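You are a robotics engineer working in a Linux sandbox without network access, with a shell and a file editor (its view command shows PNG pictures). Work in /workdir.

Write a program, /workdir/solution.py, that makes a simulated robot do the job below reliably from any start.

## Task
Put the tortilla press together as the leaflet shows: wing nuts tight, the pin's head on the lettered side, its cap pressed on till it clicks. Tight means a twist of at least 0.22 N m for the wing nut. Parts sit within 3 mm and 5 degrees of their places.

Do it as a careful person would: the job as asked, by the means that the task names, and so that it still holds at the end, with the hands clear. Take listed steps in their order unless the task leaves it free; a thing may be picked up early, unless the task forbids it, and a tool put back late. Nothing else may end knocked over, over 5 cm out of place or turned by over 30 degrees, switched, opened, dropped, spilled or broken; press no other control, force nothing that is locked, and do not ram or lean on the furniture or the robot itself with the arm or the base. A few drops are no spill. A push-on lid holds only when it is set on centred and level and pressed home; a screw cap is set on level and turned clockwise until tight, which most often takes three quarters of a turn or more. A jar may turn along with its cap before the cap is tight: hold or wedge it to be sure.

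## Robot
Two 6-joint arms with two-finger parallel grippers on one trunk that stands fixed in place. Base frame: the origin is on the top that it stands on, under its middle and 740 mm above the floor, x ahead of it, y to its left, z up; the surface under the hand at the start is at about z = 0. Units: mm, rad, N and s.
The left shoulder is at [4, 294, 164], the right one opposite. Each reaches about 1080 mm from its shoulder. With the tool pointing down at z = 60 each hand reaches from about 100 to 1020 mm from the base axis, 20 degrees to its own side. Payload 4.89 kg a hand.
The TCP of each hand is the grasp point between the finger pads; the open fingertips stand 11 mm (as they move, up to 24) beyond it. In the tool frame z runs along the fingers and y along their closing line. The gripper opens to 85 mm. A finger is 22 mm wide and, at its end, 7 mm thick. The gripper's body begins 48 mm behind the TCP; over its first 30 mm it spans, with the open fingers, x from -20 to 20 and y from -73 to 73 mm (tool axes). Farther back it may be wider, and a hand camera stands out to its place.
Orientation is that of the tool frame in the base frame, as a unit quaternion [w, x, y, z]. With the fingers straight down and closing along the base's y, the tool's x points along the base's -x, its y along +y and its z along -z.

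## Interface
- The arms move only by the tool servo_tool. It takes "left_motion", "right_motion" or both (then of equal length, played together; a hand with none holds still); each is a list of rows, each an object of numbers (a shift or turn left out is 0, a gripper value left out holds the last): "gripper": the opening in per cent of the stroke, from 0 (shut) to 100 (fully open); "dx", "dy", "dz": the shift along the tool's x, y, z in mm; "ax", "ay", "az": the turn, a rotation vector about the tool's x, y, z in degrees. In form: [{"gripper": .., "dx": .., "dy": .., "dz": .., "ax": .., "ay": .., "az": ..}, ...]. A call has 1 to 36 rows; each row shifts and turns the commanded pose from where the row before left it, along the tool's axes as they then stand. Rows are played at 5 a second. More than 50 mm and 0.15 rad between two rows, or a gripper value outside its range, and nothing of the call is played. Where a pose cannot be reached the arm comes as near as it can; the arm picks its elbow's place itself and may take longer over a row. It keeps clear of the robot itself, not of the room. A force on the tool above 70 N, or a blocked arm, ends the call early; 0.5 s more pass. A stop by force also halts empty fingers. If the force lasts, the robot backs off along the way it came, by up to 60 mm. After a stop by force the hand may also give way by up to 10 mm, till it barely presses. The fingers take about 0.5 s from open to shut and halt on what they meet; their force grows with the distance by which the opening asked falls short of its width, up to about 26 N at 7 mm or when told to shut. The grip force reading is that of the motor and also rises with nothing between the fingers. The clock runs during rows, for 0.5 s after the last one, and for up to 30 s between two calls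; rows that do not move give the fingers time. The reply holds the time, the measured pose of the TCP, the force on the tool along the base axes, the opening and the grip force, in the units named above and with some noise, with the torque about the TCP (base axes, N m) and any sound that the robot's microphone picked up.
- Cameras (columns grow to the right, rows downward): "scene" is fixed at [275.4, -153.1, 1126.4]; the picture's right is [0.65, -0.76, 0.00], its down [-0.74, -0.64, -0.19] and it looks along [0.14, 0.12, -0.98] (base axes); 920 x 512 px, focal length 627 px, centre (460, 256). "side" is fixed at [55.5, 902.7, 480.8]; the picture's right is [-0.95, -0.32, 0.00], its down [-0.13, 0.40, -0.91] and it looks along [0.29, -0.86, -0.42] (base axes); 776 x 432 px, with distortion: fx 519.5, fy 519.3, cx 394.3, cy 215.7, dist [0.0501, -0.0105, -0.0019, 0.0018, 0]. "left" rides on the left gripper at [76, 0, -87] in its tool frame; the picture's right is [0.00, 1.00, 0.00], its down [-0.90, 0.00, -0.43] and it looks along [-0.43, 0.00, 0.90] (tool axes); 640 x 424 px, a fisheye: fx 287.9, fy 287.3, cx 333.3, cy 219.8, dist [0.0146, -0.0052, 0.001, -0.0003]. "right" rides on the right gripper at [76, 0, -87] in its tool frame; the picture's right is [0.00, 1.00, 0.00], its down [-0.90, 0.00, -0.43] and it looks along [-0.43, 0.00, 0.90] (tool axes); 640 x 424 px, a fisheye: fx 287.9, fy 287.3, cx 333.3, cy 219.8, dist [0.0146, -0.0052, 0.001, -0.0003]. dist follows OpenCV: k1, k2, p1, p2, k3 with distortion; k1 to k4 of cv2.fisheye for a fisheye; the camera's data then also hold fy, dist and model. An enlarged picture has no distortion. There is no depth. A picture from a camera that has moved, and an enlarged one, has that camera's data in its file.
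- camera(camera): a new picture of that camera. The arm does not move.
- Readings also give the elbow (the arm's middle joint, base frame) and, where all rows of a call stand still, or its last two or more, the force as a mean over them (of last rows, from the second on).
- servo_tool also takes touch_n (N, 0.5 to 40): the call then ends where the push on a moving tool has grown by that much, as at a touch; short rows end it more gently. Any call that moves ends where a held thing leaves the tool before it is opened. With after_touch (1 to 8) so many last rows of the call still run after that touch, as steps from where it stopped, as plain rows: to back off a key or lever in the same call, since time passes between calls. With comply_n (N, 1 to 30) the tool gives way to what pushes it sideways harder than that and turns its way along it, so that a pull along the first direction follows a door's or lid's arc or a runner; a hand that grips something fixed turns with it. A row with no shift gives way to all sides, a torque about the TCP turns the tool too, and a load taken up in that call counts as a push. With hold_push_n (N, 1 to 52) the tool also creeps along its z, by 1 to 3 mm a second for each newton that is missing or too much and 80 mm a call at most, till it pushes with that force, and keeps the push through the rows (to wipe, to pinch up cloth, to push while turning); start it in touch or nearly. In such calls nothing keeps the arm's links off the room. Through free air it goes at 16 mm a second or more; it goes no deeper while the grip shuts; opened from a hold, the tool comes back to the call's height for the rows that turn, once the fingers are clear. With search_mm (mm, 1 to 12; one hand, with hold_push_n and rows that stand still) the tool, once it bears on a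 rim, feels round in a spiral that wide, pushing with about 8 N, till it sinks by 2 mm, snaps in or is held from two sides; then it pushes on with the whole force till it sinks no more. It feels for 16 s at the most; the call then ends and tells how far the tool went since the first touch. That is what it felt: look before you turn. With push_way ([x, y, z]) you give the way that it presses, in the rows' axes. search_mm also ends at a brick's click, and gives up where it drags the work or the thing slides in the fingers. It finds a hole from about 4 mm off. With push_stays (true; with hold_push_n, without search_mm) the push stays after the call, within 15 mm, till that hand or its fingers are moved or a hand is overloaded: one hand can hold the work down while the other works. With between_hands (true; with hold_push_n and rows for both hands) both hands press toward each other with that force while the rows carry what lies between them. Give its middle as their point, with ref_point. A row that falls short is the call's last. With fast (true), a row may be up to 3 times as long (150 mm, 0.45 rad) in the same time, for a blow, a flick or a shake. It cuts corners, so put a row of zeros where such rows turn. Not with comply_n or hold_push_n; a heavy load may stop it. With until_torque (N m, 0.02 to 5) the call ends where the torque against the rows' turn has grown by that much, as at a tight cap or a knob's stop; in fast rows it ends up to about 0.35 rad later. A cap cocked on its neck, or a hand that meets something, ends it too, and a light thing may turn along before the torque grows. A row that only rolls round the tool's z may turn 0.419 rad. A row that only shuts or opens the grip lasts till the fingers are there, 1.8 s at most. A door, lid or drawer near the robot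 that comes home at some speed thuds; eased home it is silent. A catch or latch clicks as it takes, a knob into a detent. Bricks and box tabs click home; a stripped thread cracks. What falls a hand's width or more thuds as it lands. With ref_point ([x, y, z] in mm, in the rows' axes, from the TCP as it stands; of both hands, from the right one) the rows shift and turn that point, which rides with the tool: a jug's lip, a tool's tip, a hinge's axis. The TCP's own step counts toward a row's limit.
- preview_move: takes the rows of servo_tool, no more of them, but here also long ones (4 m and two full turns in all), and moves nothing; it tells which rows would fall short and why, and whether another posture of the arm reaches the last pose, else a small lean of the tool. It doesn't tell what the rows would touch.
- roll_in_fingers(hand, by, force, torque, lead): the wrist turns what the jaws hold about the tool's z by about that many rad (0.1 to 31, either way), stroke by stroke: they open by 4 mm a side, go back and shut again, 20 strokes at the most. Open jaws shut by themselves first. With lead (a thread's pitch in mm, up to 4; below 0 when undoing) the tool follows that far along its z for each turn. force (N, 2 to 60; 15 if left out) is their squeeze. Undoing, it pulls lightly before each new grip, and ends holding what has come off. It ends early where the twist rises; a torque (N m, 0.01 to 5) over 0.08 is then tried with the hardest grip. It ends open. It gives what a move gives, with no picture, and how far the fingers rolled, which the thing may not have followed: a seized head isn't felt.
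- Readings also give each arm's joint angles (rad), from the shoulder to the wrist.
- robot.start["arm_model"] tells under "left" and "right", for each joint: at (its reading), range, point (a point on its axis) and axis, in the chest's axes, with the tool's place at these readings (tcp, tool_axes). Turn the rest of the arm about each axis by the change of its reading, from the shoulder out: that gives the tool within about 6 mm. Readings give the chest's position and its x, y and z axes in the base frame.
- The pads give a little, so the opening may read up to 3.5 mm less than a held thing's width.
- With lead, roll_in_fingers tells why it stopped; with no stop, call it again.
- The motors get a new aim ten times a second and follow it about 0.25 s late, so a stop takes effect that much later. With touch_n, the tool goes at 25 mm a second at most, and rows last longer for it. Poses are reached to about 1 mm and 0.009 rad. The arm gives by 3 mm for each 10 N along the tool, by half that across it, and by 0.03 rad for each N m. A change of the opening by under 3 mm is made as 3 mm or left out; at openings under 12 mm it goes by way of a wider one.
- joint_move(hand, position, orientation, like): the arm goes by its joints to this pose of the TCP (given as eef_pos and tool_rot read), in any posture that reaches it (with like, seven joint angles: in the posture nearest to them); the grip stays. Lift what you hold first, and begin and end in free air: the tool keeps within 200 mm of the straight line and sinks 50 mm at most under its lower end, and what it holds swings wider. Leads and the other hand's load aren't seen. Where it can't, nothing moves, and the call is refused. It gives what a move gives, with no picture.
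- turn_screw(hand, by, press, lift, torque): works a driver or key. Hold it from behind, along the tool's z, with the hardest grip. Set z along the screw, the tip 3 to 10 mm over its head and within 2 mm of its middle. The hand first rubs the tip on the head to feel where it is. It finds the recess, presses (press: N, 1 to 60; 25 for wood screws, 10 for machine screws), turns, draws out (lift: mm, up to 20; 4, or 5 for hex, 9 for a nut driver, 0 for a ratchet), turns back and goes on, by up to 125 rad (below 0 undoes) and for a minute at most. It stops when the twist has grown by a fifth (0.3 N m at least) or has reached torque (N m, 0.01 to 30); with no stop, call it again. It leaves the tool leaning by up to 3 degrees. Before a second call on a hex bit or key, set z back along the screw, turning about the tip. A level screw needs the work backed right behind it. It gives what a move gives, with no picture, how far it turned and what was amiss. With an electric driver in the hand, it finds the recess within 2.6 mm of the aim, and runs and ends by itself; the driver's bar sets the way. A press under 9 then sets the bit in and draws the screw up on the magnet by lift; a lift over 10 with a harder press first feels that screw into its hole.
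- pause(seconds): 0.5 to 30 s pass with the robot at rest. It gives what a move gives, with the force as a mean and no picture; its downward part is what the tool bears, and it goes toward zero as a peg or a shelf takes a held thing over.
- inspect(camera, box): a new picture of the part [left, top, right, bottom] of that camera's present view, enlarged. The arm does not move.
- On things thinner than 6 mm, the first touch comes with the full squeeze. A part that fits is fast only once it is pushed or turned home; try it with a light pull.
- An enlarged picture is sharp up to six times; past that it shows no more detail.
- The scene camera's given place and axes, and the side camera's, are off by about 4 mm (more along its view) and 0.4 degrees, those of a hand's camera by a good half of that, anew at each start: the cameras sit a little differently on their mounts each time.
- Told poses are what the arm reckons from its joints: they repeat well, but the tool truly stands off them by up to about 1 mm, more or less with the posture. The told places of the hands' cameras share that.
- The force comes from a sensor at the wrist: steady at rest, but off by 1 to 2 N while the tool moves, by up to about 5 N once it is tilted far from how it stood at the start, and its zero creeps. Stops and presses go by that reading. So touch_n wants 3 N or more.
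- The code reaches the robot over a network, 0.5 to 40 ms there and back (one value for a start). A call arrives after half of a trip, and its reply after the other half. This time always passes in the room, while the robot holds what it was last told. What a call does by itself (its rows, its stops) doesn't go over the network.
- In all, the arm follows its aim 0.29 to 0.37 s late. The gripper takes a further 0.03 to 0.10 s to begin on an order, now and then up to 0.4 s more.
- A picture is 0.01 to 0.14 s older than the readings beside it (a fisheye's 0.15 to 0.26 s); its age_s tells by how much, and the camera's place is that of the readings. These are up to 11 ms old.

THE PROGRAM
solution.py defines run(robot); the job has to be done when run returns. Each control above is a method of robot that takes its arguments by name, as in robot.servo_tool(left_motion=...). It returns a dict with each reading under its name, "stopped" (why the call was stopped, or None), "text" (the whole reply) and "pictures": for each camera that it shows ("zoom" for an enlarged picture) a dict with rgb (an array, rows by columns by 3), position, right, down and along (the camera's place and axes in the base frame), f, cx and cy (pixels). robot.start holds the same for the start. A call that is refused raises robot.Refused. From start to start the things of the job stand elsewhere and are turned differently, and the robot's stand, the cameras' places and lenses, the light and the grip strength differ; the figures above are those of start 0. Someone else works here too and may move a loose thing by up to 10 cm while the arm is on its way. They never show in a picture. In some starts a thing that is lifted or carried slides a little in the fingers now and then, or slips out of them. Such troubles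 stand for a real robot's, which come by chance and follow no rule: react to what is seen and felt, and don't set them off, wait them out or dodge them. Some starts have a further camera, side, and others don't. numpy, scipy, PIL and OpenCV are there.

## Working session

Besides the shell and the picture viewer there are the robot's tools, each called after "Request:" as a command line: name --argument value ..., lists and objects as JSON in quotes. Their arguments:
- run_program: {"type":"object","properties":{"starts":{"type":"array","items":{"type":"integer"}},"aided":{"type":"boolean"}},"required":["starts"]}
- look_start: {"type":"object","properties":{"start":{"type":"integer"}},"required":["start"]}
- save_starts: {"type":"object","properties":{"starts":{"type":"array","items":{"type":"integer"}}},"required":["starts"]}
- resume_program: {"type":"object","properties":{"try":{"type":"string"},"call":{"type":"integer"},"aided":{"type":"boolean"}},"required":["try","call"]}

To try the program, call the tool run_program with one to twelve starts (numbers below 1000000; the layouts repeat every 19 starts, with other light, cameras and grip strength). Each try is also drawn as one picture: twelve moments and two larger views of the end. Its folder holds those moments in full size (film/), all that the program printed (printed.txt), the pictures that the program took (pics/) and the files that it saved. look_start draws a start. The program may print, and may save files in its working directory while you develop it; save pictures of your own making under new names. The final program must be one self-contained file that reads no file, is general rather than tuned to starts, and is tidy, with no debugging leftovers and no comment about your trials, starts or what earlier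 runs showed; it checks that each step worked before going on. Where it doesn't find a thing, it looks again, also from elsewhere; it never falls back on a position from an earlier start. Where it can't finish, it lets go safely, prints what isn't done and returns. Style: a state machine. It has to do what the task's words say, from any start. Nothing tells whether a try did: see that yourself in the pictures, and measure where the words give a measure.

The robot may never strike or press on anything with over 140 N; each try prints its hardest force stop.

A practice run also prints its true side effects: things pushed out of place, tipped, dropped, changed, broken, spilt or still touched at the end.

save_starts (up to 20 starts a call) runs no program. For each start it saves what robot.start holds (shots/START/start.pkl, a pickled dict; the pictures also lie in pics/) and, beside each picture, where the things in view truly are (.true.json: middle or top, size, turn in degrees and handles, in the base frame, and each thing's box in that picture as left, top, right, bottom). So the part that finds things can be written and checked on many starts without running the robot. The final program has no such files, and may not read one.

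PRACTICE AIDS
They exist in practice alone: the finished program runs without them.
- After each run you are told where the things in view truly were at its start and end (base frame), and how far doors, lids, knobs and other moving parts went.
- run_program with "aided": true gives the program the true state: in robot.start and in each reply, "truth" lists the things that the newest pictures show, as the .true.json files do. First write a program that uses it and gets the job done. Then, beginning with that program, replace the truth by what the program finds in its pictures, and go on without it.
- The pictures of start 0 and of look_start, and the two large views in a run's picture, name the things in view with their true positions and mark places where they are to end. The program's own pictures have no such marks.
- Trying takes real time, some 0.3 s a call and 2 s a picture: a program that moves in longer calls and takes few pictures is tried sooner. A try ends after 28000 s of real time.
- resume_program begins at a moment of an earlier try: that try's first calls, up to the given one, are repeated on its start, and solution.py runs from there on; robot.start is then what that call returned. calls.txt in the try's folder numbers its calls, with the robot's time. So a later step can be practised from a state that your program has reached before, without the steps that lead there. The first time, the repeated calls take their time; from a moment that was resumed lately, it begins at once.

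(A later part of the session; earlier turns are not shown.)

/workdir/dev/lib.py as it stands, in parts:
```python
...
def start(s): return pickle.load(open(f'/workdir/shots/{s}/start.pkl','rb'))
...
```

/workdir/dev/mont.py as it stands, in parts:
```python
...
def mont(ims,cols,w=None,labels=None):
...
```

```bash
cd /workdir; cat src/a_geom.py src/b_shapes.py
```

```text
from functools import cached_property, lru_cache
from itertools import product

import cv2
import numpy as np
from scipy.spatial.transform import Rotation

# ---------------------------------------------------------------- geometry

X, Y, Z = np.eye(3)


def unit(v):
    v = np.asarray(v, float)
    return v / np.maximum(np.linalg.norm(v, axis=-1, keepdims=True), 1e-12)


def frame(position=(0, 0, 0), rotation=np.eye(3)):
    pose = np.eye(4)
    pose[:3, :3], pose[:3, 3] = rotation, position
    return pose


def shift(x=0.0, y=0.0, z=0.0):
    return frame((x, y, z))


def turn(axis, degrees):
    return frame(rotation=Rotation.from_rotvec(unit(axis) * np.radians(degrees)).as_matrix())


def twist(step):
    """The pose of a shift (mm) and a rotation vector (rad)."""
    return frame(step[:3], Rotation.from_rotvec(step[3:]).as_matrix())


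def untwist(pose):
    return np.r_[pose[:3, 3], Rotation.from_matrix(pose[:3, :3]).as_rotvec()]


def inverse(pose):
    return frame(-pose[:3, :3].T @ pose[:3, 3], pose[:3, :3].T)


def carry(pose, points):
    return np.asarray(points, float) @ pose[:3, :3].T + pose[:3, 3]


def moved(pose, offset):
    return frame(pose[:3, 3] + offset, pose[:3, :3])


def angle(a, b):
    return float(np.degrees(np.arccos(np.clip(unit(a) @ unit(b), -1, 1))))


def gap(a, b):
    """Distance (mm) and angle (degrees) between two poses."""
    step = untwist(inverse(a) @ b)
    return float(np.linalg.norm(step[:3])), float(np.degrees(np.linalg.norm(step[3:])))


def heading(direction):
    return float(np.degrees(np.arctan2(direction[1], direction[0])))


class Solid:
    """A convex body skinned over a stack of polygons."""

    def __init__(self, rings):
        rings = np.asarray(rings, float)
        self.corners = rings.reshape(-1, 3)
        self.centre = self.corners.mean(0)
        self.radius = np.linalg.norm(self.corners - self.centre, axis=1).max()
        after = np.roll(rings, -1, 1)
        side = unit(np.cross(after[1:] - rings[:-1], rings[1:] - after[:-1]))
        side *= np.sign(np.sum(side * (rings[1:] - self.centre), -1, keepdims=True))
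        lid = unit(np.cross(rings[0] - rings[0].mean(0), after[0] - rings[0].mean(0)).sum(0))
        lid *= np.sign(lid @ (rings[-1].mean(0) - rings[0].mean(0)))
        lids = np.broadcast_to(lid, side[:1].shape)
        faces = np.concatenate([-lids, side, lids])
        parts = zip((rings, after, faces[:-1], faces[1:]),
                    (rings[:-1], rings[1:], np.roll(side, 1, 1), side))
        self.edges = np.stack([np.concatenate(pair).reshape(-1, 3) for pair in parts], 1)
        self.normals = np.vstack([side.reshape(-1, 3), -lid, lid])
        self.levels = (self.corners @ self.normals.T).max(0)

    def depth(self, points):
        """Roughly how far the points lie outside of the body; below zero inside."""
        return (points @ self.normals.T - self.levels).max(-1)

    def hides(self, points, eye, margin):
        """Which points the body, grown by the margin, hides from the eye."""
        hidden = np.zeros(len(points), bool)
        rays = points - eye
        near = np.linalg.norm(np.cross(self.centre - eye, unit(rays)), axis=1) < self.radius + margin + 1
        speed = rays[near] @ self.normals.T
        reach = (self.levels + margin - self.normals @ eye) / np.where(np.abs(speed) < 1e-9, 1e-9, speed)
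        enter = np.where(speed <= -1e-9, reach, 0).max(1)
        leave = np.where(speed > -1e-9, reach, 1).min(1)
        hidden[near] = enter < np.minimum(leave, 1)
        return hidden


def lift_outline(outline, axis, level):
    return np.insert(np.asarray(outline, float), axis, level, axis=1)


def prism(outline, axis, low, high):
    return Solid([lift_outline(outline, axis, level) for level in (low, high)])


def box(x, y, z):
    return prism([(x[0], y[0]), (x[1], y[0]), (x[1], y[1]), (x[0], y[1])], 2, *z)


def circle(radius, centre=(0, 0), sides=24):
    turns = np.arange(sides) * 2 * np.pi / sides
    return np.column_stack([np.cos(turns), np.sin(turns)]) * radius + centre


def lathe(profile, axis=2, centre=(0, 0)):
    return Solid([lift_outline(circle(radius, centre), axis, level) for radius, level in profile])


def rim(radius, axis, level, facing, centre=(0, 0)):
    """The edges of a round hole in a face."""
    ring = lift_outline(circle(radius, centre), axis, level)
    normal = np.tile(np.eye(3)[axis] * facing, (len(ring), 1))
    return np.stack([ring, np.roll(ring, -1, 0), normal, normal], 1)


def slab(x, y, z, radius):
    """A box with rounded edges."""
    quarter = np.radians([0, 22.5, 45, 67.5, 90])
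    hubs = [(x[1] - radius, y[1] - radius), (x[0] + radius, y[1] - radius),
            (x[0] + radius, y[0] + radius), (x[1] - radius, y[0] + radius)]

    def ring(bulge, level):
        return [(a + bulge * np.cos(t + k * np.pi / 2), b + bulge * np.sin(t + k * np.pi / 2), level)
                for k, (a, b) in enumerate(hubs) for t in quarter]

    profile = [(radius * np.sin(t), radius * (1 - np.cos(t))) for t in np.radians([11, 34, 56, 79])]
    return Solid([ring(bulge, z[0] + rise) for bulge, rise in profile]
                 + [ring(bulge, z[1] - rise) for bulge, rise in profile[::-1]])


def arc(centre, radius, first, last, count):
    turns = np.radians(np.linspace(first, last, count))
    return list(np.column_stack([np.cos(turns), np.sin(turns)]) * radius + centre)


class Shape:
    """A rigid thing made of convex solids, with points spread along its edges."""

    def __init__(self, solids, holes=(), spacing=1.0):
        self.solids = solids
        edges = np.concatenate([solid.edges for solid in solids] + list(holes))
        spans = edges[:, 1] - edges[:, 0]
        lengths = np.linalg.norm(spans, axis=1)
        counts = np.maximum(1, np.round(lengths / spacing)).astype(int)
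        index = np.repeat(np.arange(len(edges)), counts)
        share = np.concatenate([(np.arange(count) + 0.5) / count for count in counts])
        points = edges[index, 0] + spans[index] * share[:, None]
        one, two = edges[index, 2], edges[index, 3]
        bend = np.sum(one * two, 1)
        crease = bend < np.cos(np.radians(28))
        seam = np.zeros(len(points), bool)
        for a, b in ((one, two), (two, one)):
            seam |= (self.depth(points + 0.3 * a - 0.1 * b) < 0) & (self.depth(points + 0.3 * a + 0.1 * b) >= 0)
        keep = ~(crease & seam) & (self.depth(points) > -0.2)
        self.points, self.one, self.two = points[keep], one[keep], two[keep]
        self.tangents = unit(spans)[index][keep]
        self.weights = (lengths / counts)[index][keep]
        self.crease = (crease | (bend > 1 - 1e-9))[keep]
        self.corners = np.vstack([solid.corners for solid in solids])
        self.centre = (self.corners.min(0) + self.corners.max(0)) / 2
        self.radius = np.linalg.norm(self.corners - self.centre, axis=1).max()
        _, first = np.unique(np.round(self.points / (3 * spacing)), axis=0, return_index=True)
        self.skin = self.points[first]

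    def depth(self, points):
        return np.min([solid.depth(points) for solid in self.solids], 0)

    def outline(self, eye):
        """Indices of the edge points that can be seen from the eye."""
        rays = eye - self.points
        one, two = np.sum(rays * self.one, 1) > 0, np.sum(rays * self.two, 1) > 0
        index = np.flatnonzero((one != two) | (self.crease & one))
        return index[~self.hides(self.points[index], eye, -0.15)]

    def hides(self, points, eye, margin):
        return np.any([solid.hides(points, eye, margin) for solid in self.solids], 0)


# ---------------------------------------------------------------- the parts (mm)

SIDES = (1, -1)
BASE_TOP = 24.0
STUD_X, STUD_Y, STUD_TOP = 134.0, 56.0, 60.0
AXLE_X = 110.0
PIVOT_X, PIVOT_Z = -128.0, 92.0
POST_HALF = 31.0
BAR_X = -104.5
BLOCK_HOLE = 13.0
BLOCK_TOP = BASE_TOP + 24.0
PIN_HEAD, PIN_LENGTH = 16.0, 91.0
CAP_HEIGHT = 16.5
BOARD_TOP = 10.0


def span(side, near, far):
    return sorted((side * near, side * far))


def base_shape():
    """Origin under the middle, x toward the studs, the lettering on the -y side."""
    cheek = [(-148, BASE_TOP), (-110, BASE_TOP), (-110, 104), (-118, 112), (-140, 112), (-148, 104)]
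    stud = [(3, BASE_TOP), (3, STUD_TOP - 1.2), (2, STUD_TOP)]
    solids = [slab((-150, 150), (-95, 95), (0, BASE_TOP), 2.7),
              box((-148, -110), (-13, 13), (BASE_TOP, 80)), box((-148, -140.5), (-13, 13), (80, 92))]
    solids += [prism(cheek, 1, *span(side, 13, POST_HALF)) for side in SIDES]
    solids += [lathe(stud, 2, (STUD_X, side * STUD_Y)) for side in SIDES]
    holes = [rim(4.7, 1, side * level, side * facing, (PIVOT_X, PIVOT_Z))
             for side in SIDES for level, facing in ((POST_HALF, 1), (13, -1))]
    return Shape(solids, holes, 2.0)


def plate_shape():
    """Origin under the middle of the axle, x from the bar toward the axle."""
    return Shape([slab((-210, -25), (-90, 90), (0, 18), 2.0),
                  box((BAR_X - 12, BAR_X + 12), (-70, 70), (18, 56)),
                  prism([(-28, 0)] + arc((0, 9), 9, -90, 90, 11) + [(-28, 18)], 1, -40, 40),
                  lathe([(4, -66), (4, 66)], 1, (0, 9))], spacing=2.0)


def block_shape():
    """Origin in the middle, x toward the hole, the notch below."""
    return Shape([box((-26, 26), (-12, 12), (1.5, 11.8)), box((-26, -15.75), (-12, 12), (-11.8, 1.5)),
                  box((-6.25, 26), (-12, 12), (-11.8, 1.5))],
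                 [rim(3.7, 2, side * 11.8, side, (BLOCK_HOLE, 0)) for side in SIDES])


def washer_shape():
    return Shape([lathe([(10, -1), (10, 1)])], [rim(3.5, 2, side, side) for side in SIDES], 0.7)


def nut_shape():
    """Origin under the hub, the wings along x."""
    wing = np.array([(5.6, 1.2), (12, 3.1), (18, 11.3), (18, 17.3), (15.1, 20), (10.4, 19.3), (5.5, 8.8)])
    return Shape([lathe([(7, 0), (7, 8.4), (6.45, 9)])] + [prism(wing * (side, 1), 1, -1.8, 1.8) for side in SIDES],
                 [rim(3.8, 2, 9, 1), rim(3.8, 2, 0, -1)], 0.7)


def lever_shape():
    """Origin in the hole, x toward the handle."""
    return Shape([prism([(250, -12), (250, 12)] + arc((0, 0), 12, 90, 270, 13), 1, -11, 11)],
                 [rim(4.6, 1, side * 11, side) for side in SIDES], 1.5)


def pin_shape():
    """Origin on the head's outer face, z toward the tip."""
    return Shape([lathe([(8, 0), (11, 3), (11, PIN_HEAD - 2), (9.2, PIN_HEAD)]),
                  lathe([(4, PIN_HEAD), (4, PIN_LENGTH - 2.8), (2.2, PIN_LENGTH)])], spacing=0.8)


def cap_shape():
    """Origin in the mouth, z toward the closed end."""
    return Shape([lathe([(10, 0), (10, CAP_HEIGHT - 3), (7, CAP_HEIGHT)])], [rim(5.5, 2, 0, -1)], 0.7)


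def fittings_board_shape():
    """The board with two ridges for the washers and two cradles for the pin."""
    solids = [slab((-110, 110), (-120, 120), (0, BOARD_TOP), 1.5)]
    solids += [box((x - 4, x + 4), (0, 40), (BOARD_TOP, 18)) for x in (-60, 0)]
    for y in (-6, 29):
        solids += [box((50, 80), (y - 4, y + 4), (BOARD_TOP, 17))]
        solids += [box(np.add(65, span(side, 4.6, 9.8)), (y - 4, y + 4), (17, 22)) for side in SIDES]
    return Shape(solids, spacing=2.0)


SHAPES = {
    "base": base_shape(), "plate": plate_shape(), "block": block_shape(), "washer": washer_shape(),
    "nut": nut_shape(), "lever": lever_shape(), "pin": pin_shape(), "cap": cap_shape(),
    "fittings board": fittings_board_shape(),
    "plate board": Shape([slab((-145, 145), (-140, 140), (0, BOARD_TOP), 1.5)], spacing=3.0),
    "leaflet": Shape([prism([(0, 0), (193, 0), (193, 265)], 1, -210, 210)], spacing=4.0),
}


# ---------------------------------------------------------------- the gripper, in the tool frame

STROKE = 85.0
CAMERA_MOUNT = frame((76, 0, -87), np.array([[0, 1, 0], [-0.9025, 0, -0.4307], [-0.4307, 0, 0.9025]]).T)


def fingertip(width):
    """How far the fingertips stand beyond the TCP at this opening."""
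    return float(np.sqrt(57.15 ** 2 - (width / 2 - 5.6) ** 2)) - 32.7


def finger_pads(width):
    half, tip = width / 2, fingertip(width)
    pad = [(-11, tip - 37.4), (11, tip - 37.4)] + arc((6, tip - 5), 5, 0, 90, 5) + arc((-6, tip - 5), 5, 90, 180, 5)
    return [prism(pad, 1, *span(side, half + 0.15, half + 6.8)) for side in SIDES]


def finger_links(width):
    half, tip = width / 2, fingertip(width)
    wide = 65 + 0.2 * half
    link = np.array([(half, tip - 38), (half + 26, tip - 40), (half + 33, tip - 46), (wide, -60 - 0.6 * half),
                     (wide, -75 - 0.5 * half), (38, -100), (0, -100), (0, -48)])
    return ([box((-7.5, 7.5), span(side, half + 6.8, half + 14), (tip - 40, tip - 6.5)) for side in SIDES]
            + [prism(link * (side, 1), 0, -18, 18) for side in SIDES])


HOUSING = Shape([lathe([(38, -142), (38, -100)]), box((36, 101), (-20, 20), (-120, -83)),
                 box((-56, -30), (-18, 18), (-122, -84))], spacing=3.0)


@lru_cache(maxsize=None)
def jaws(width):
    """The fingers at a whole number of mm, and points all over the hand."""
    fingers = Shape(finger_pads(width) + finger_links(width), spacing=3.0)
    tips = Shape(finger_pads(width), spacing=0.7).skin
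    return fingers, np.vstack([tips[tips[:, 2] > fingertip(width) - 16], fingers.points, HOUSING.skin])
```

```bash
cd /workdir; cat src/c_vision.py src/d_kin.py dev/lib.py dev/ex_base.py dev/mont.py
```

```text
# ---------------------------------------------------------------- fitting shapes to pictures

DIRECTIONS = 8


def tones(rgb, blur):
    """Logarithmic brightness, redness and yellowness."""
    level = np.log(cv2.GaussianBlur(rgb.astype(np.float32), (0, 0), blur) + 12)
    return np.dstack([level.mean(2), 1.5 * (level[..., 0] - level[..., 1]), level[..., 1] - level[..., 2]])


def edge_maps(image, window=11):
    """Contrast of the crisp edges across each direction, and the level of the grain."""
    gx, gy = cv2.Sobel(image, -1, 1, 0, scale=1 / 8), cv2.Sobel(image, -1, 0, 1, scale=1 / 8)
    xx, xy, yy = (gx * gx).sum(2), (gx * gy).sum(2), (gy * gy).sum(2)
    maps = []
    for t in np.arange(DIRECTIONS) * np.pi / DIRECTIONS:
        across = float(np.cos(t) ** 2) * xx + float(np.sin(2 * t)) * xy + float(np.sin(t) ** 2) * yy
        sharp = np.sqrt(np.maximum(0, across - 1.5 * (xx + yy - across)))
        maps.append(cv2.morphologyEx(sharp, cv2.MORPH_TOPHAT, np.ones((window, window), np.uint8)))
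    return np.array(maps), float(np.sqrt(np.median(xx + yy)))


def direction_bins(normals):
    return np.round(np.arctan2(normals[:, 1], normals[:, 0]) * DIRECTIONS / np.pi).astype(int) % DIRECTIONS


class View:
    """An enlarged picture with its camera's pose and what may stand in the way."""

    def __init__(self, picture, pose, blockers=()):
        self.rgb, self.pose, self.blockers = picture["rgb"], pose, blockers
        self.focal = picture["f"]
        self.centre = np.array([picture["cx"], picture["cy"]]) - 0.5
        self.size = np.array(self.rgb.shape[1::-1])

    @cached_property
    def edges(self):
        return edge_maps(tones(self.rgb, 1.2))

    def strength(self, contrast):
        grain = self.edges[1]
        return np.clip((contrast - 0.8 * grain) / (0.004 + 1.5 * grain), 0, 1)

    def project(self, points):
        local = carry(inverse(self.pose), points)
        return local[..., :2] / np.maximum(local[..., 2:], 1e-3) * self.focal + self.centre

    def scale(self, point):
        """Pixels to a mm at this point."""
        return self.focal / max(carry(inverse(self.pose), point)[2], 20.0)

    def ray(self, pixel):
        return self.pose[:3, :3] @ unit(np.append((pixel - self.centre) / self.focal, 1))

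    def covered(self, points, thing):
        hidden = np.zeros(len(points), bool)
        for owner, shape, pose, margin in self.blockers:
            if owner is None or owner is not thing:
                back = inverse(pose)
                hidden |= shape.hides(carry(back, points), carry(back, self.pose[:3, 3]), margin)
        return hidden

    def outline(self, shape, pose, thing=None, blocked=True):
        """The shape's edge points in sight: index, pixel and direction across the edge."""
        index = shape.outline(carry(inverse(pose), self.pose[:3, 3]))
        points = carry(pose, shape.points[index])
        pixels = self.project(points)
        along = self.project(points + 0.1 * shape.tangents[index] @ pose[:3, :3].T) - pixels
        keep = ((pixels > 3) & (pixels < self.size - 4)).all(1)
        keep &= np.linalg.norm(along, axis=1) > 0.03 * self.scale(carry(pose, shape.centre))
        if blocked:
            keep[keep] = ~self.covered(points[keep], thing)
        return index[keep], pixels[keep], unit(along[keep])[:, ::-1] * (1, -1)

    def nearest_edges(self, pixels, normals, reach):
        """Offset (px) to the likeliest edge across each point, and its strength."""
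        steps = np.arange(-reach - 1, reach + 2)
        stack = self.edges[0].reshape(-1, self.size[0])
        rows = direction_bins(normals)[:, None] * self.size[1]
        profile = 0
        for aside in (-2, 0, 2):
            spots = (pixels + aside * normals[:, ::-1] * (1, -1))[:, None] + steps[:, None] * normals[:, None]
            spots = np.clip(spots, 0, self.size - 1.01)
            profile = profile + cv2.remap(stack, spots[..., 0].astype(np.float32),
                                          (spots[..., 1] + rows).astype(np.float32), cv2.INTER_LINEAR) / 3
        before, middle, after = profile[:, :-2], profile[:, 1:-1], profile[:, 2:]
        peaks = np.where((middle >= after) & (middle > before), middle, 0)
        merit = (self.strength(peaks) + 0.3 * peaks / (peaks + 0.03)) * np.exp(-(steps[1:-1] / reach) ** 2)
        pick = np.arange(len(pixels)), merit.argmax(1)
        curve = np.minimum(before[pick] - 2 * middle[pick] + after[pick], -1e-9)
        offset = steps[1:-1][pick[1]] + np.clip(0.5 * (before[pick] - after[pick]) / curve, -0.5, 0.5)
        return offset, self.strength(peaks[pick])


def refine(sights, pose, pivot, spread, reaches=(2.5, 1.5, 1.0, 0.6), thing=None, prior=None):
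    """Move the pose till the edges of each (shape, view) lie on those of the picture.

    The spread says how far, in mm and degrees about the pivot's axes, it may stray from the prior.
    """
    prior = pose if prior is None else prior
    stiffness = 1 / np.r_[spread[:3], np.radians(spread[3:])] ** 2
    back = inverse(pivot)
    for reach in reaches:
        slopes, misses, trust = [], [], []
        for shape, view in sights:
            index, pixels, normals = view.outline(shape, pose, thing)
            if len(index) < 4:
                continue
            points = carry(back @ pose, shape.points[index])
            scale = view.scale(carry(pivot, points.mean(0)))
            offset, strength = view.nearest_edges(pixels, normals, max(3, round(reach * scale)))
            moves = [np.tile(axis, (len(points), 1)) for axis in (X, Y, Z)]
            moves += [np.cross(axis, points) for axis in (X, Y, Z)]
            slopes.append(np.column_stack(
                [np.sum((view.project(carry(pivot, points + 1e-3 * move)) - pixels) * normals, 1) for move in moves])
                / (1e-3 * scale))
            misses.append(offset / scale)
            weights = shape.weights[index]
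            trust.append(strength * weights * 1500 / max(weights.sum(), 60))
        if not slopes:
            break
        slopes, misses, trust = np.vstack(slopes), np.concatenate(misses), np.concatenate(trust)
        strayed = untwist(back @ pose @ inverse(prior) @ pivot)
        step = np.zeros(6)
        for width in reach * np.array([1, 0.7, 0.5, 0.4, 0.35, 0.35]):
            weighted = slopes.T * trust / (1 + ((slopes @ step - misses) / width) ** 2) ** 2
            step = np.linalg.solve(weighted @ slopes + np.diag(stiffness), weighted @ misses - stiffness * strayed)
        pose = pivot @ twist(step) @ back @ pose
    return pose


def support(shape, pose, views, thing=None, slack=0.35):
    """The share of the shape's edges in sight that the pictures bear out."""
    found, total = 0.0, 5.0
    for view in views:
        index, pixels, normals = view.outline(shape, pose, thing)
        if len(index):
            width = max(1.3, slack * view.scale(carry(pose, shape.points[index].mean(0))))
            offset, strength = view.nearest_edges(pixels, normals, int(1.5 * width + 2))
            found += shape.weights[index] @ (strength * np.exp(-(offset / width) ** 4))
            total += shape.weights[index].sum()
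    return found / total


def slide(shape, poses, views, reach, thing=None, grid=0.8):
    """Shift each pose, all about the same middle, to where it matches best; best ones first."""
    middle = carry(poses[0], shape.centre)
    offsets = np.stack(np.meshgrid(*[np.arange(-round(r / grid / k), round(r / grid / k) + 1) * grid * k
                                     for r, k in zip(reach, (1, 1, 2))]), -1).reshape(-1, 3)
    tables = []
    for view in views:
        zoom = min(1.0, 1 / (grid * view.scale(middle)))
        cells = np.round((view.project(middle + offsets) - view.project(middle)) * zoom).astype(int)
        border = int(np.abs(cells).max()) + 1
        kernel = np.ones((2 * round(0.7 / zoom) + 1,) * 2, np.uint8)
        maps = [cv2.resize(cv2.dilate(view.strength(cv2.blur(m, (3, 3))), kernel), None, fx=zoom, fy=zoom,
                           interpolation=cv2.INTER_AREA) for m in view.edges[0]]
        maps = np.pad([cv2.GaussianBlur(m, (0, 0), 0.7) for m in maps], ((0, 0), (border,) * 2, (border,) * 2))
        windows = np.lib.stride_tricks.sliding_window_view(maps, (2 * border + 1,) * 2, (1, 2))
        tables.append((view, zoom, cells + border, windows))
    ranked = []
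    for pose in poses:
        found, total = np.zeros(len(offsets)), 5.0
        for view, zoom, cells, windows in tables:
            index, pixels, normals = view.outline(shape, pose, thing, blocked=len(poses) == 1)
            some = slice(None, None, len(index) // 150 + 1)
            x, y = np.minimum((pixels[some] + 0.5) * zoom, np.array(windows.shape[2:0:-1]) - 1).astype(int).T
            weights = shape.weights[index[some]].astype(np.float32) * some.step
            table = np.tensordot(weights, windows[direction_bins(normals[some]), y, x], 1)
            found += table[cells[:, 1], cells[:, 0]]
            total += weights.sum()
        best = found.argmax()
        ranked.append((found[best] / total, moved(pose, offsets[best])))
    return [pose for _, pose in sorted(ranked, key=lambda entry: -entry[0])]


# ---------------------------------------------------------------- arm model

class Linkage:
    """Joint angles and tool poses of one arm, in the elbow-up posture that it starts in."""

    def __init__(self, model, chest):
        points = np.array(model["point"]) + chest
        axes = np.array(model["axis"])
        self.foot = points[0]
        self.sense = np.sign(axes[0, 2])
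        self.limits = np.delete(model["range"], 2, 0)
        self.shoulder_offset = (points[1] - self.foot) @ axes[1]
        self.wrist_offset = (points[6] - self.foot) @ axes[1]
        self.upper, self.fore = (np.linalg.norm(np.cross(points[b] - points[a], axes[1]))
                                 for a, b in ((1, 3), (3, 4)))
        self.wrist = (points[6] - points[5]) @ axes[5] * -self.sense
        self.tool = (points[5] - chest - model["tcp"]) @ -np.array(model["tool_axes"][2])

    def chain(self, joints):
        """Sideways axis, elbow, end of the forearm, wrist and tool pose."""
        swing, lift, bend, pitch, lean, roll = joints
        ahead = np.array([np.cos(swing), self.sense * np.sin(swing), 0])
        side = np.cross(Z, ahead)
        elbow = self.foot + self.upper * (np.sin(lift) * ahead + np.cos(lift) * Z)
        end = elbow + self.fore * (np.sin(lift + bend) * ahead + np.cos(lift + bend) * Z)
        slope = lift + bend - pitch
        link = np.cos(slope) * ahead - np.sin(slope) * Z
        across = np.cross(link, side)
        tool_z = self.sense * np.cos(lean) * side - np.sin(lean) * across
        spin = self.sense * roll
        tool_x = -np.cos(spin) * link + np.sin(spin) * np.cross(link, tool_z)
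        wrist = end + self.wrist_offset * side + self.wrist * link
        axes = np.column_stack([tool_x, np.cross(tool_z, tool_x), tool_z])
        return side, elbow, end, wrist, frame(wrist + self.tool * tool_z, axes)

    def solve(self, pose):
        """Joint angles for a tool pose, or None where it is out of reach."""
        tool_x, tool_z = pose[:3, 0], pose[:3, 2]
        wrist = pose[:3, 3] - self.tool * tool_z - self.foot
        radius = np.hypot(*wrist[:2])
        if radius < abs(self.wrist_offset) + 25:
            return None
        swing = np.arctan2(wrist[1], wrist[0]) - np.arcsin(self.wrist_offset / radius)
        ahead = np.array([np.cos(swing), np.sin(swing), 0])
        side = np.array([-ahead[1], ahead[0], 0])
        link = unit(np.cross(tool_z, side))
        end = wrist - self.wrist * link
        out, up = end @ ahead, end[2]
        cosine = (out ** 2 + up ** 2 - self.upper ** 2 - self.fore ** 2) / (2 * self.upper * self.fore)
        if abs(cosine) > 0.97 or abs(tool_z @ side) > 0.94:
            return None
        bend = np.arccos(cosine)
        lift = np.arctan2(out, up) - np.arctan2(self.fore * np.sin(bend), self.upper + self.fore * cosine)
        pitch = lift + bend - np.arctan2(-link[2], link @ ahead)
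        spin = np.arctan2(tool_x @ np.cross(link, tool_z), -tool_x @ link)
        joints = np.array([self.sense * swing, lift, bend, pitch,
                           np.arccos(self.sense * tool_z @ side), self.sense * spin])
        inside = (joints > self.limits[:, 0] + 0.04) & (joints < self.limits[:, 1] - 0.04)
        return joints if inside.all() else None

    def capsules(self, joints):
        """The links from the foot to the flange, as rows of two end points and a radius."""
        side, elbow, end, wrist, tool = self.chain(joints)
        inward = side * np.sign(self.shoulder_offset)
        knee = end + self.wrist_offset * side
        links = [(self.foot * (1, 1, 0.3), self.foot, 68), (self.foot, self.foot + 150 * inward, 64),
                 (self.foot + 138 * inward, elbow + 138 * inward, 52), (elbow + 150 * inward, elbow + 12 * inward, 62),
                 (elbow + 7 * inward, end + 7 * inward, 46), (end, knee, 46),
                 (knee + 0.15 * (knee - wrist), wrist, 44), (wrist - 15 * tool[:3, 2], wrist + 110 * tool[:3, 2], 42)]
        return np.array([np.r_[a, b, radius] for a, b, radius in links]), tool


def beads(capsules):
    """Balls that fill the capsules: rows of a middle and a radius."""
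    share = np.linspace(0, 1, 8)[:, None, None]
    middles = capsules[:, :3] + share * (capsules[:, 3:6] - capsules[:, :3])
    return np.column_stack([middles.reshape(-1, 3), np.tile(capsules[:, 6], len(share))])


def separation(balls, capsules):
    """The least distance between any ball and any capsule."""
    start, line = capsules[:, :3], capsules[:, 3:6] - capsules[:, :3]
    offsets = balls[:, None, :3] - start
    share = np.clip(np.sum(offsets * line, 2) / np.sum(line * line, 1), 0, 1)
    return float((np.linalg.norm(offsets - share[..., None] * line, axis=2) - balls[:, 3:] - capsules[:, 6]).min())
import glob,pickle,json,sys,os,time
sys.path.insert(0,'/workdir/dev')
exec(compile(''.join(open(f).read() for f in sorted(glob.glob('/workdir/src/*.py'))),'all','exec'))
from mont import mont
def start(s): return pickle.load(open(f'/workdir/shots/{s}/start.pkl','rb'))
def campose(p):
    R=np.column_stack([p['right'],p['down'],p['along']]); u,_,v=np.linalg.svd(R); return frame(p['position'],u@v)
def draw(view,items,g=.7):
    im=np.ascontiguousarray((255*(view.rgb[:,:,::-1]/255.)**g).astype(np.uint8))
    for it in items:
        shape,pose=it[:2]; thing=it[2] if len(it)>2 else None
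        for u in view.outline(shape,pose,thing)[1]: cv2.circle(im,tuple(int(v) for v in u*16),14,(0,255,0),-1,cv2.LINE_AA,4)
    return im
import numpy as np, cv2, time, pickle
from scipy.spatial.transform import Rotation as Rot
def quatR(q): return Rot.from_quat([q[1],q[2],q[3],q[0]]).as_matrix()
def Rz(d): return Rot.from_euler('z',d,degrees=True).as_matrix()
def Ry(d): return Rot.from_euler('y',d,degrees=True).as_matrix()
def Rx(d): return Rot.from_euler('x',d,degrees=True).as_matrix()
def down(yaw=0,pitch=0): return Rz(yaw)@np.diag([-1.,1,-1])@Ry(pitch)
CAMP=np.array([76.,0,-87]); CAMR=np.array([[0,1,0],[-.9025,0,-.4307],[-.4307,0,.9025]]).T
class A:
    def __init__(s,robot):
        s.r=robot; s.last=robot.start; s.log=[]
        s.p={h:np.array(robot.start[h+'_eef_pos'],float) for h in('left','right')}
        s.R={h:quatR(robot.start[h+'_tool_rot']) for h in('left','right')}
    def rows(s,h,p,R,step=45,astep=0.14):
        p0,R0=s.p[h],s.R[h]
        rv=Rot.from_matrix(R0.T@R).as_rotvec()
        n=int(max(1,np.ceil(np.linalg.norm(p-p0)/step),np.ceil(np.linalg.norm(rv)/astep)))
        out=[];Rc=R0
        for i in range(n):
            d=Rc.T@(p-p0)/n; a=np.degrees(rv/n)
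            out.append(dict(dx=d[0],dy=d[1],dz=d[2],ax=a[0],ay=a[1],az=a[2]))
            Rc=Rc@Rot.from_rotvec(rv/n).as_matrix()
        return [{k:float(v) for k,v in r.items()} for r in out]
    def go(s,h,p,R=None,settle=2,step=45,**kw):
        p=np.array(p,float); R=s.R[h] if R is None else R
        rows=s.rows(h,p,R,step=step)+[{}]*settle
        while rows:
            t=time.time()
            s.last=s.r.servo_tool(**{h+'_motion':rows[:36]},**kw); rows=rows[36:]
            e=np.array(s.last[h+'_eef_pos'])-p
            print('go',h,p.round(1),'err',e.round(1),s.last['stopped'],'F',s.last[h+'_wrist_force'],'t',s.last['t'],round(time.time()-t,2))
            if s.last['stopped']: 
                s.sync(h); return s.last
        s.p[h]=p;s.R[h]=R
        if np.linalg.norm(e)>3: print(s.last['text']); s.sync(h)
        return s.last
    def sync(s,h):
        s.p[h]=np.array(s.last[h+'_eef_pos'],float); s.R[h]=quatR(s.last[h+'_tool_rot'])
    def grip(s,h,g):
        s.last=s.r.servo_tool(**{h+'_motion':[{'gripper':g},{}]})
        print('grip',h,g,s.last[h+'_width'],s.last[h+'_gripper_force'])
        return s.last
    def pix(s,h,P):
        c=CAMR.T@(s.R[h].T@(np.array(P,float)-s.p[h])-CAMP)
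        r=np.hypot(c[0],c[1]); th=np.arctan2(r,c[2]); 
        td=th*(1+.0146*th**2-.0052*th**4+.001*th**6)
        return np.array([333.3,219.8])+287.9*td*c[:2]/max(r,1e-9), np.linalg.norm(c)
    def zoom(s,h,P,size,name=''):
        u,d=s.pix(h,P); w=max(287.9*size/2/d,30)
        box=[int(max(0,u[0]-w)),int(max(0,u[1]-w)),int(min(640,u[0]+w)),int(min(424,u[1]+w))]
        r=s.r.inspect(camera=h,box=box); s.keep(r,h,name); return r
    def shot(s,h,name=''):
        r=s.r.camera(camera=h); s.keep(r,h,name); return r
    def keep(s,r,h,name):
        p=dict(list(r['pictures'].values())[0]); p['hand']=h; p['name']=name
        for k in r:
            if k not in('pictures','text'): p['r_'+k]=r[k]
        s.log.append(p); print('pic',len(s.log)-1,name,p['f'])
    def look(s,h,P,yaw,pitch,dist,size,name='',off=10):
        R=down(yaw,pitch)
        d=R@CAMR@np.array([0,-np.sin(np.radians(off)),np.cos(np.radians(off))])
        s.go(h,np.array(P,float)-d*dist-R@CAMP,R)
        return s.zoom(h,P,size,name)
    def save(s,fn='log.pkl'): pickle.dump(s.log,open(fn,'wb'))
import pickle,sys,cv2,numpy as np
def mont(ims,cols,w=None,labels=None):
    out=[]
    for i,im in enumerate(ims):
        im=im.copy()
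        if w: im=cv2.resize(im,(w,int(round(im.shape[0]*w/im.shape[1]))),interpolation=cv2.INTER_AREA)
        if labels: cv2.putText(im,str(labels[i]),(4,16),0,0.5,(0,255,255),1,cv2.LINE_AA)
        out.append(im)
    H=max(i.shape[0] for i in out);W=max(i.shape[1] for i in out)
    out=[cv2.copyMakeBorder(i,0,H-i.shape[0],0,W-i.shape[1],0) for i in out]
    while len(out)%cols: out.append(np.zeros((H,W,3),np.uint8))
    return np.vstack([np.hstack(out[i:i+cols]) for i in range(0,len(out),cols)])
if __name__=='__main__':
    L=pickle.load(open(sys.argv[1],'rb')); idx=[int(i) for i in sys.argv[2].split(',')]
    cols=int(sys.argv[3]); w=int(sys.argv[4]); g=float(sys.argv[6]) if len(sys.argv)>6 else 1
    ims=[(255*(L[i]['rgb'][:,:,::-1]/255.)**g).astype(np.uint8) for i in idx]
    cv2.imwrite(sys.argv[5],mont(ims,cols,w,[f"{i} {L[i]['name']}" for i in idx]))
```

View /workdir/start0/pics/000_scene.png

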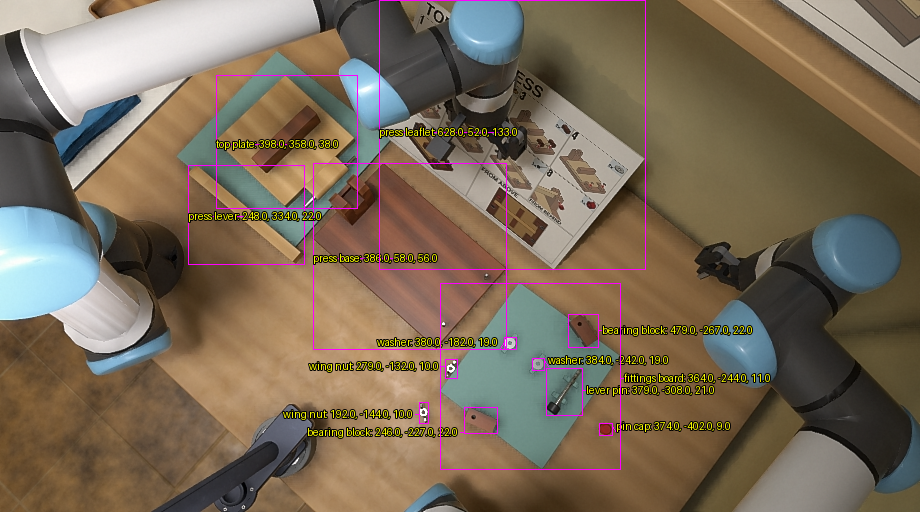

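View /workdir/start0/pics/000_side.png

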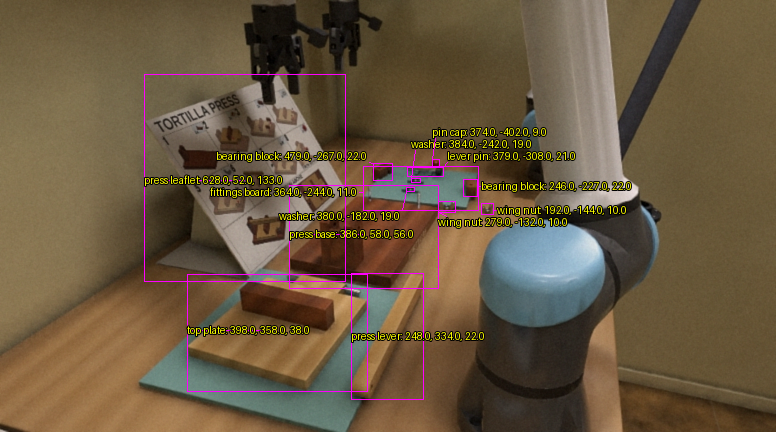

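```bash
cd /workdir; ls shots/0 shots/0/* | head -30; cat shots/0/*scene*.true.json | head -150; ls runs/004_start0 runs/004_start0/*/ | head -40
```

```text
shots/0/start.pkl

shots/0:
pics
start.pkl

shots/0/pics:
000_left.json
000_left.png
000_left.true.json
000_right.json
000_right.png
000_right.true.json
000_scene.json
000_scene.png
000_scene.true.json
000_side.json
000_side.png
000_side.true.json
runs/004_start0:
calls.txt
film
film.png
log.pkl
pics
printed.txt
solution.py

runs/004_start0/film/:
00_0s.png
01_11s.png
02_21s.png
03_33s.png
04_50s.png
05_67s.png
06_78s.png
07_93s.png
08_105s.png
09_119s.png
10_135s.png
11_136s.png

runs/004_start0/pics/:
000_left.json
000_left.png
000_right.json
000_right.png
000_scene.json
000_scene.png
000_side.json
000_side.png
006_zoom.json
006_zoom.png
007_right.json
007_right.png
008_zoom.json
008_zoom.png
012_zoom.json
012_zoom.pngcat: 'shots/0/*scene*.true.json': No such file or directory
```

```bash
cd /workdir; cat shots/0/pics/000_scene.true.json | head -c 1500; echo; python3 - <<'E'
import json,glob
for s in range(19):
    d={}
    for f in glob.glob(f'shots/{s}/pics/*.true.json'):
        t=json.load(open(f))
        t=t if isinstance(t,list) else t.get('things',t)
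        for e in t:
            d[(e['name'],tuple(e.get('middle',e.get('top',[]))))]=e
    print(s,' | '.join(f"{k[0].split()[-1]}{list(map(int,k[1]))}y{e.get('turn',e.get('turn_deg'))}"+(f"t{e.get('tilt',e.get('tilt_deg'))}" if e.get('tilt',e.get('tilt_deg')) else '') for k,e in sorted(d.items())))
E
```

```text
{"time_s": 0.0, "things": [{"name": "press base", "centre": [386.0, 58.0, 56.0], "size": [300.0, 190.0, 112.0], "yaw": -91.0, "tilt": 0, "foot_top_z": [0.0, 112.0], "box": [313, 163, 506, 349]}, {"name": "top plate", "centre": [398.0, 358.0, 38.0], "size": [219.0, 180.0, 56.0], "yaw": -93.0, "tilt": 0, "foot_top_z": [10.0, 66.0], "box": [216, 75, 357, 208]}, {"name": "press lever", "centre": [248.0, 334.0, 22.0], "size": [262.0, 22.0, 24.0], "yaw": -89.0, "tilt": 0, "foot_top_z": [10.0, 34.0], "box": [188, 165, 304, 264]}, {"name": "lever pin", "centre": [379.0, -308.0, 21.0], "size": [22.0, 22.0, 91.0], "yaw": -86.0, "tilt": 90, "foot_top_z": [10.0, 32.0], "box": [546, 368, 582, 415]}, {"name": "bearing block", "centre": [246.0, -227.0, 22.0], "size": [52.0, 24.0, 24.0], "yaw": 107.0, "tilt": 0, "foot_top_z": [10.0, 34.0], "box": [464, 407, 497, 433]}, {"name": "washer", "centre": [380.0, -182.0, 19.0], "size": [20.0, 20.0, 2.0], "yaw": 4.0, "tilt": 0, "foot_top_z": [18.0, 20.0], "box": [504, 337, 516, 349]}, {"name": "bearing block", "centre": [479.0, -267.0, 22.0], "size": [52.0, 24.0, 24.0], "yaw": 74.0, "tilt": 0, "foot_top_z": [10.0, 34.0], "box": [568, 314, 598, 347]}, {"name": "washer", "centre": [384.0, -242.0, 19.0], "size": [20.0, 20.0, 2.0], "yaw": 4.0, "tilt": 0, "foot_top_z": [18.0, 20.0], "box": [532, 358, 544, 370]}, {"name": "pin cap", "centre": [374.0, -402.0, 9.0], "size": [20.0, 20.0, 17.0], "yaw": -112.0, "tilt": 0, "foot_top_z": [0.0, 17.0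], "box": [599,
0 block[]yNone | board[]yNone | pin[]yNonet90 | cap[]yNone | base[]yNone | leaflet[]yNone | lever[]yNone | plate[]yNone | washer[]yNone | nut[]yNone
1 block[]yNone | board[]yNone | pin[]yNonet90 | cap[]yNonet89 | board[]yNone | base[]yNone | leaflet[]yNone | lever[]yNone | plate[]yNone | washer[]yNone | nut[]yNone
2 block[]yNone | board[]yNone | pin[]yNonet90 | cap[]yNone | board[]yNone | base[]yNone | leaflet[]yNone | lever[]yNonet6 | plate[]yNone | washer[]yNone | nut[]yNonet9
3 block[]yNone | board[]yNone | pin[]yNonet90 | cap[]yNonet90 | base[]yNone | leaflet[]yNone | lever[]yNone | plate[]yNone | washer[]yNone | nut[]yNone
4 block[]yNone | board[]yNone | pin[]yNonet90 | cap[]yNone | base[]yNone | leaflet[]yNone | lever[]yNone | plate[]yNone | washer[]yNone | nut[]yNone
5 block[]yNone | board[]yNone | pin[]yNonet90 | cap[]yNone | board[]yNone | base[]yNone | leaflet[]yNone | lever[]yNone | plate[]yNone | washer[]yNone | nut[]yNonet23
6 block[]yNonet14 | board[]yNone | pin[]yNonet90 | cap[]yNone | base[]yNone | leaflet[]yNone | lever[]yNone | plate[]yNone | washer[]yNone | nut[]yNonet3
7 block[]yNone | board[]yNone | pin[]yNonet90 | cap[]yNone | board[]yNone | base[]yNone | leaflet[]yNone | lever[]yNone | plate[]yNone | washer[]yNone | nut[]yNonet53
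8 block[]yNone | board[]yNone | pin[]yNonet90 | cap[]yNone | board[]yNone | base[]yNone | leaflet[]yNone | lever[]yNonet4 | plate[]yNone | washer[]yNone | nut[]yNone
9 block[]yNonet90 | board[]yNone | pin[]yNonet90 | cap[]yNone | base[]yNone | leaflet[]yNone | lever[]yNonet7 | plate[]yNone | washer[]yNone | nut[]yNone
10 block[]yNonet90 | board[]yNone | pin[]yNonet90 | cap[]yNone | base[]yNone | leaflet[]yNone | lever[]yNone | plate[]yNone | washer[]yNone | nut[]yNone
11 block[]yNonet12 | board[]yNone | pin[]yNonet90 | cap[]yNone | base[]yNone | leaflet[]yNone | lever[]yNone | plate[]yNone | washer[]yNone | nut[]yNone
12 block[]yNone | board[]yNone | pin[]yNonet90 | cap[]yNone | base[]yNone | leaflet[]yNone | lever[]yNone | plate[]yNone | washer[]yNone | nut[]yNone
13 block[]yNonet12 | board[]yNone | pin[]yNonet90 | cap[]yNone | base[]yNone | leaflet[]yNone | lever[]yNone | plate[]yNone | washer[]yNone | nut[]yNone
14 block[]yNonet15 | board[]yNone | pin[]yNonet90 | cap[]yNone | base[]yNone | leaflet[]yNone | lever[]yNonet11 | plate[]yNone | washer[]yNone | nut[]yNone
15 block[]yNonet14 | board[]yNone | pin[]yNonet90 | cap[]yNone | base[]yNone | leaflet[]yNone | lever[]yNone | plate[]yNone | washer[]yNone | nut[]yNonet8
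16 block[]yNonet90 | board[]yNone | pin[]yNonet90 | cap[]yNonet35 | base[]yNone | leaflet[]yNone | lever[]yNone | plate[]yNone | washer[]yNone | nut[]yNone
17 block[]yNone | board[]yNone | pin[]yNonet90 | cap[]yNone | board[]yNone | base[]yNone | leaflet[]yNone | lever[]yNone | plate[]yNone | washer[]yNone | nut[]yNone
18 block[]yNone | board[]yNone | pin[]yNonet90 | cap[]yNone | base[]yNone | leaflet[]yNone | lever[]yNone | plate[]yNone | washer[]yNone | nut[]yNone
```

```bash
cd /workdir; python3 - <<'E'
import sys; sys.path.insert(0,'dev')
from lib import *
ims=[start(s)['pictures']['scene']['rgb'][:,:,::-1] for s in range(19)]
cv2.imwrite('my/sc_a.png',mont(ims[:9],3,640,list(range(9))))
cv2.imwrite('my/sc_b.png',mont(ims[9:18],3,640,list(range(9,18))))
for s in range(19):
    st=start(s);p=st['pictures']['scene'];print(s,list(st['pictures']),np.round(p['position']),p['f'],p['rgb'].shape,st['left_eef_pos'],st['right_eef_pos'])
E
```

```text
0 ['scene', 'right', 'left', 'side'] [ 275. -153. 1126.] 627.4 (512, 920, 3) [558.9, 50.4, 275.9] [610.8, -368.0, 261.6]
1 ['scene', 'right', 'left', 'side'] [  24. -150. 1110.] 703.4 (512, 920, 3) [548.6, 119.4, 258.3] [490.1, -273.3, 295.0]
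2 ['scene', 'right', 'left', 'side'] [ 486.   67. 1226.] 703.4 (512, 920, 3) [532.5, 175.5, 299.7] [674.9, -371.5, 266.2]
3 ['scene', 'right', 'left', 'side'] [-108. -131. 1109.] 703.4 (512, 920, 3) [387.9, -20.8, 354.1] [374.0, -465.7, 306.3]
4 ['scene', 'right', 'left', 'side'] [  -4.  -27. 1145.] 703.4 (512, 920, 3) [474.2, 3.1, 256.5] [437.1, -431.9, 293.1]
5 ['scene', 'right', 'left', 'side'] [  80. -184. 1076.] 703.4 (512, 920, 3) [552.5, 95.7, 299.0] [588.7, -325.9, 322.0]
6 ['scene', 'right', 'left', 'side'] [ 378.    9. 1126.] 638.6 (512, 920, 3) [560.9, 14.4, 312.2] [413.8, -379.6, 311.6]
7 ['scene', 'right', 'left', 'side'] [-1.000e+00  2.500e+01  1.144e+03] 693.6 (512, 920, 3) [543.9, 137.0, 292.9] [439.8, -347.7, 323.7]
8 ['scene', 'right', 'left', 'side'] [ -88.   93. 1158.] 548.0 (512, 920, 3) [383.1, -62.6, 297.2] [441.7, -566.4, 334.8]
9 ['scene', 'right', 'left', 'side'] [ -20. -269. 1155.] 664.2 (512, 920, 3) [552.3, -99.1, 257.2] [494.3, -521.3, 320.8]
10 ['scene', 'right', 'left', 'side'] [  42.   51. 1168.] 695.4 (512, 920, 3) [555.9, 80.5, 351.6] [496.5, -261.2, 339.7]
11 ['scene', 'right', 'left', 'side'] [  -7.  -40. 1105.] 703.4 (512, 920, 3) [464.2, 100.7, 357.3] [424.9, -366.1, 305.8]
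12 ['scene', 'right', 'left', 'side'] [ 103.  -36. 1159.] 703.4 (512, 920, 3) [387.4, -27.7, 333.4] [395.1, -398.4, 283.5]
13 ['scene', 'right', 'left', 'side'] [  42.  -94. 1080.] 530.0 (512, 920, 3) [641.4, 88.3, 251.6] [429.5, -361.2, 342.3]
14 ['scene', 'right', 'left', 'side'] [-110.   27. 1133.] 603.8 (512, 920, 3) [545.9, 130.6, 337.9] [536.9, -441.4, 352.4]
15 ['scene', 'right', 'left', 'side'] [ -25.  190. 1201.] 400.2 (512, 920, 3) [538.6, 158.0, 358.9] [582.5, -479.4, 263.3]
16 ['scene', 'right', 'left', 'side'] [-144.  -48. 1454.] 703.4 (512, 920, 3) [556.9, 66.0, 358.4] [495.0, -369.6, 268.5]
17 ['scene', 'right', 'left', 'side'] [ 220.   23. 1137.] 703.4 (512, 920, 3) [543.7, 138.9, 324.5] [470.7, -304.8, 354.2]
18 ['scene', 'right', 'left', 'side'] [ -10. -128. 1131.] 681.2 (512, 920, 3) [561.5, 14.8, 313.4] [537.8, -367.2, 341.6]
```

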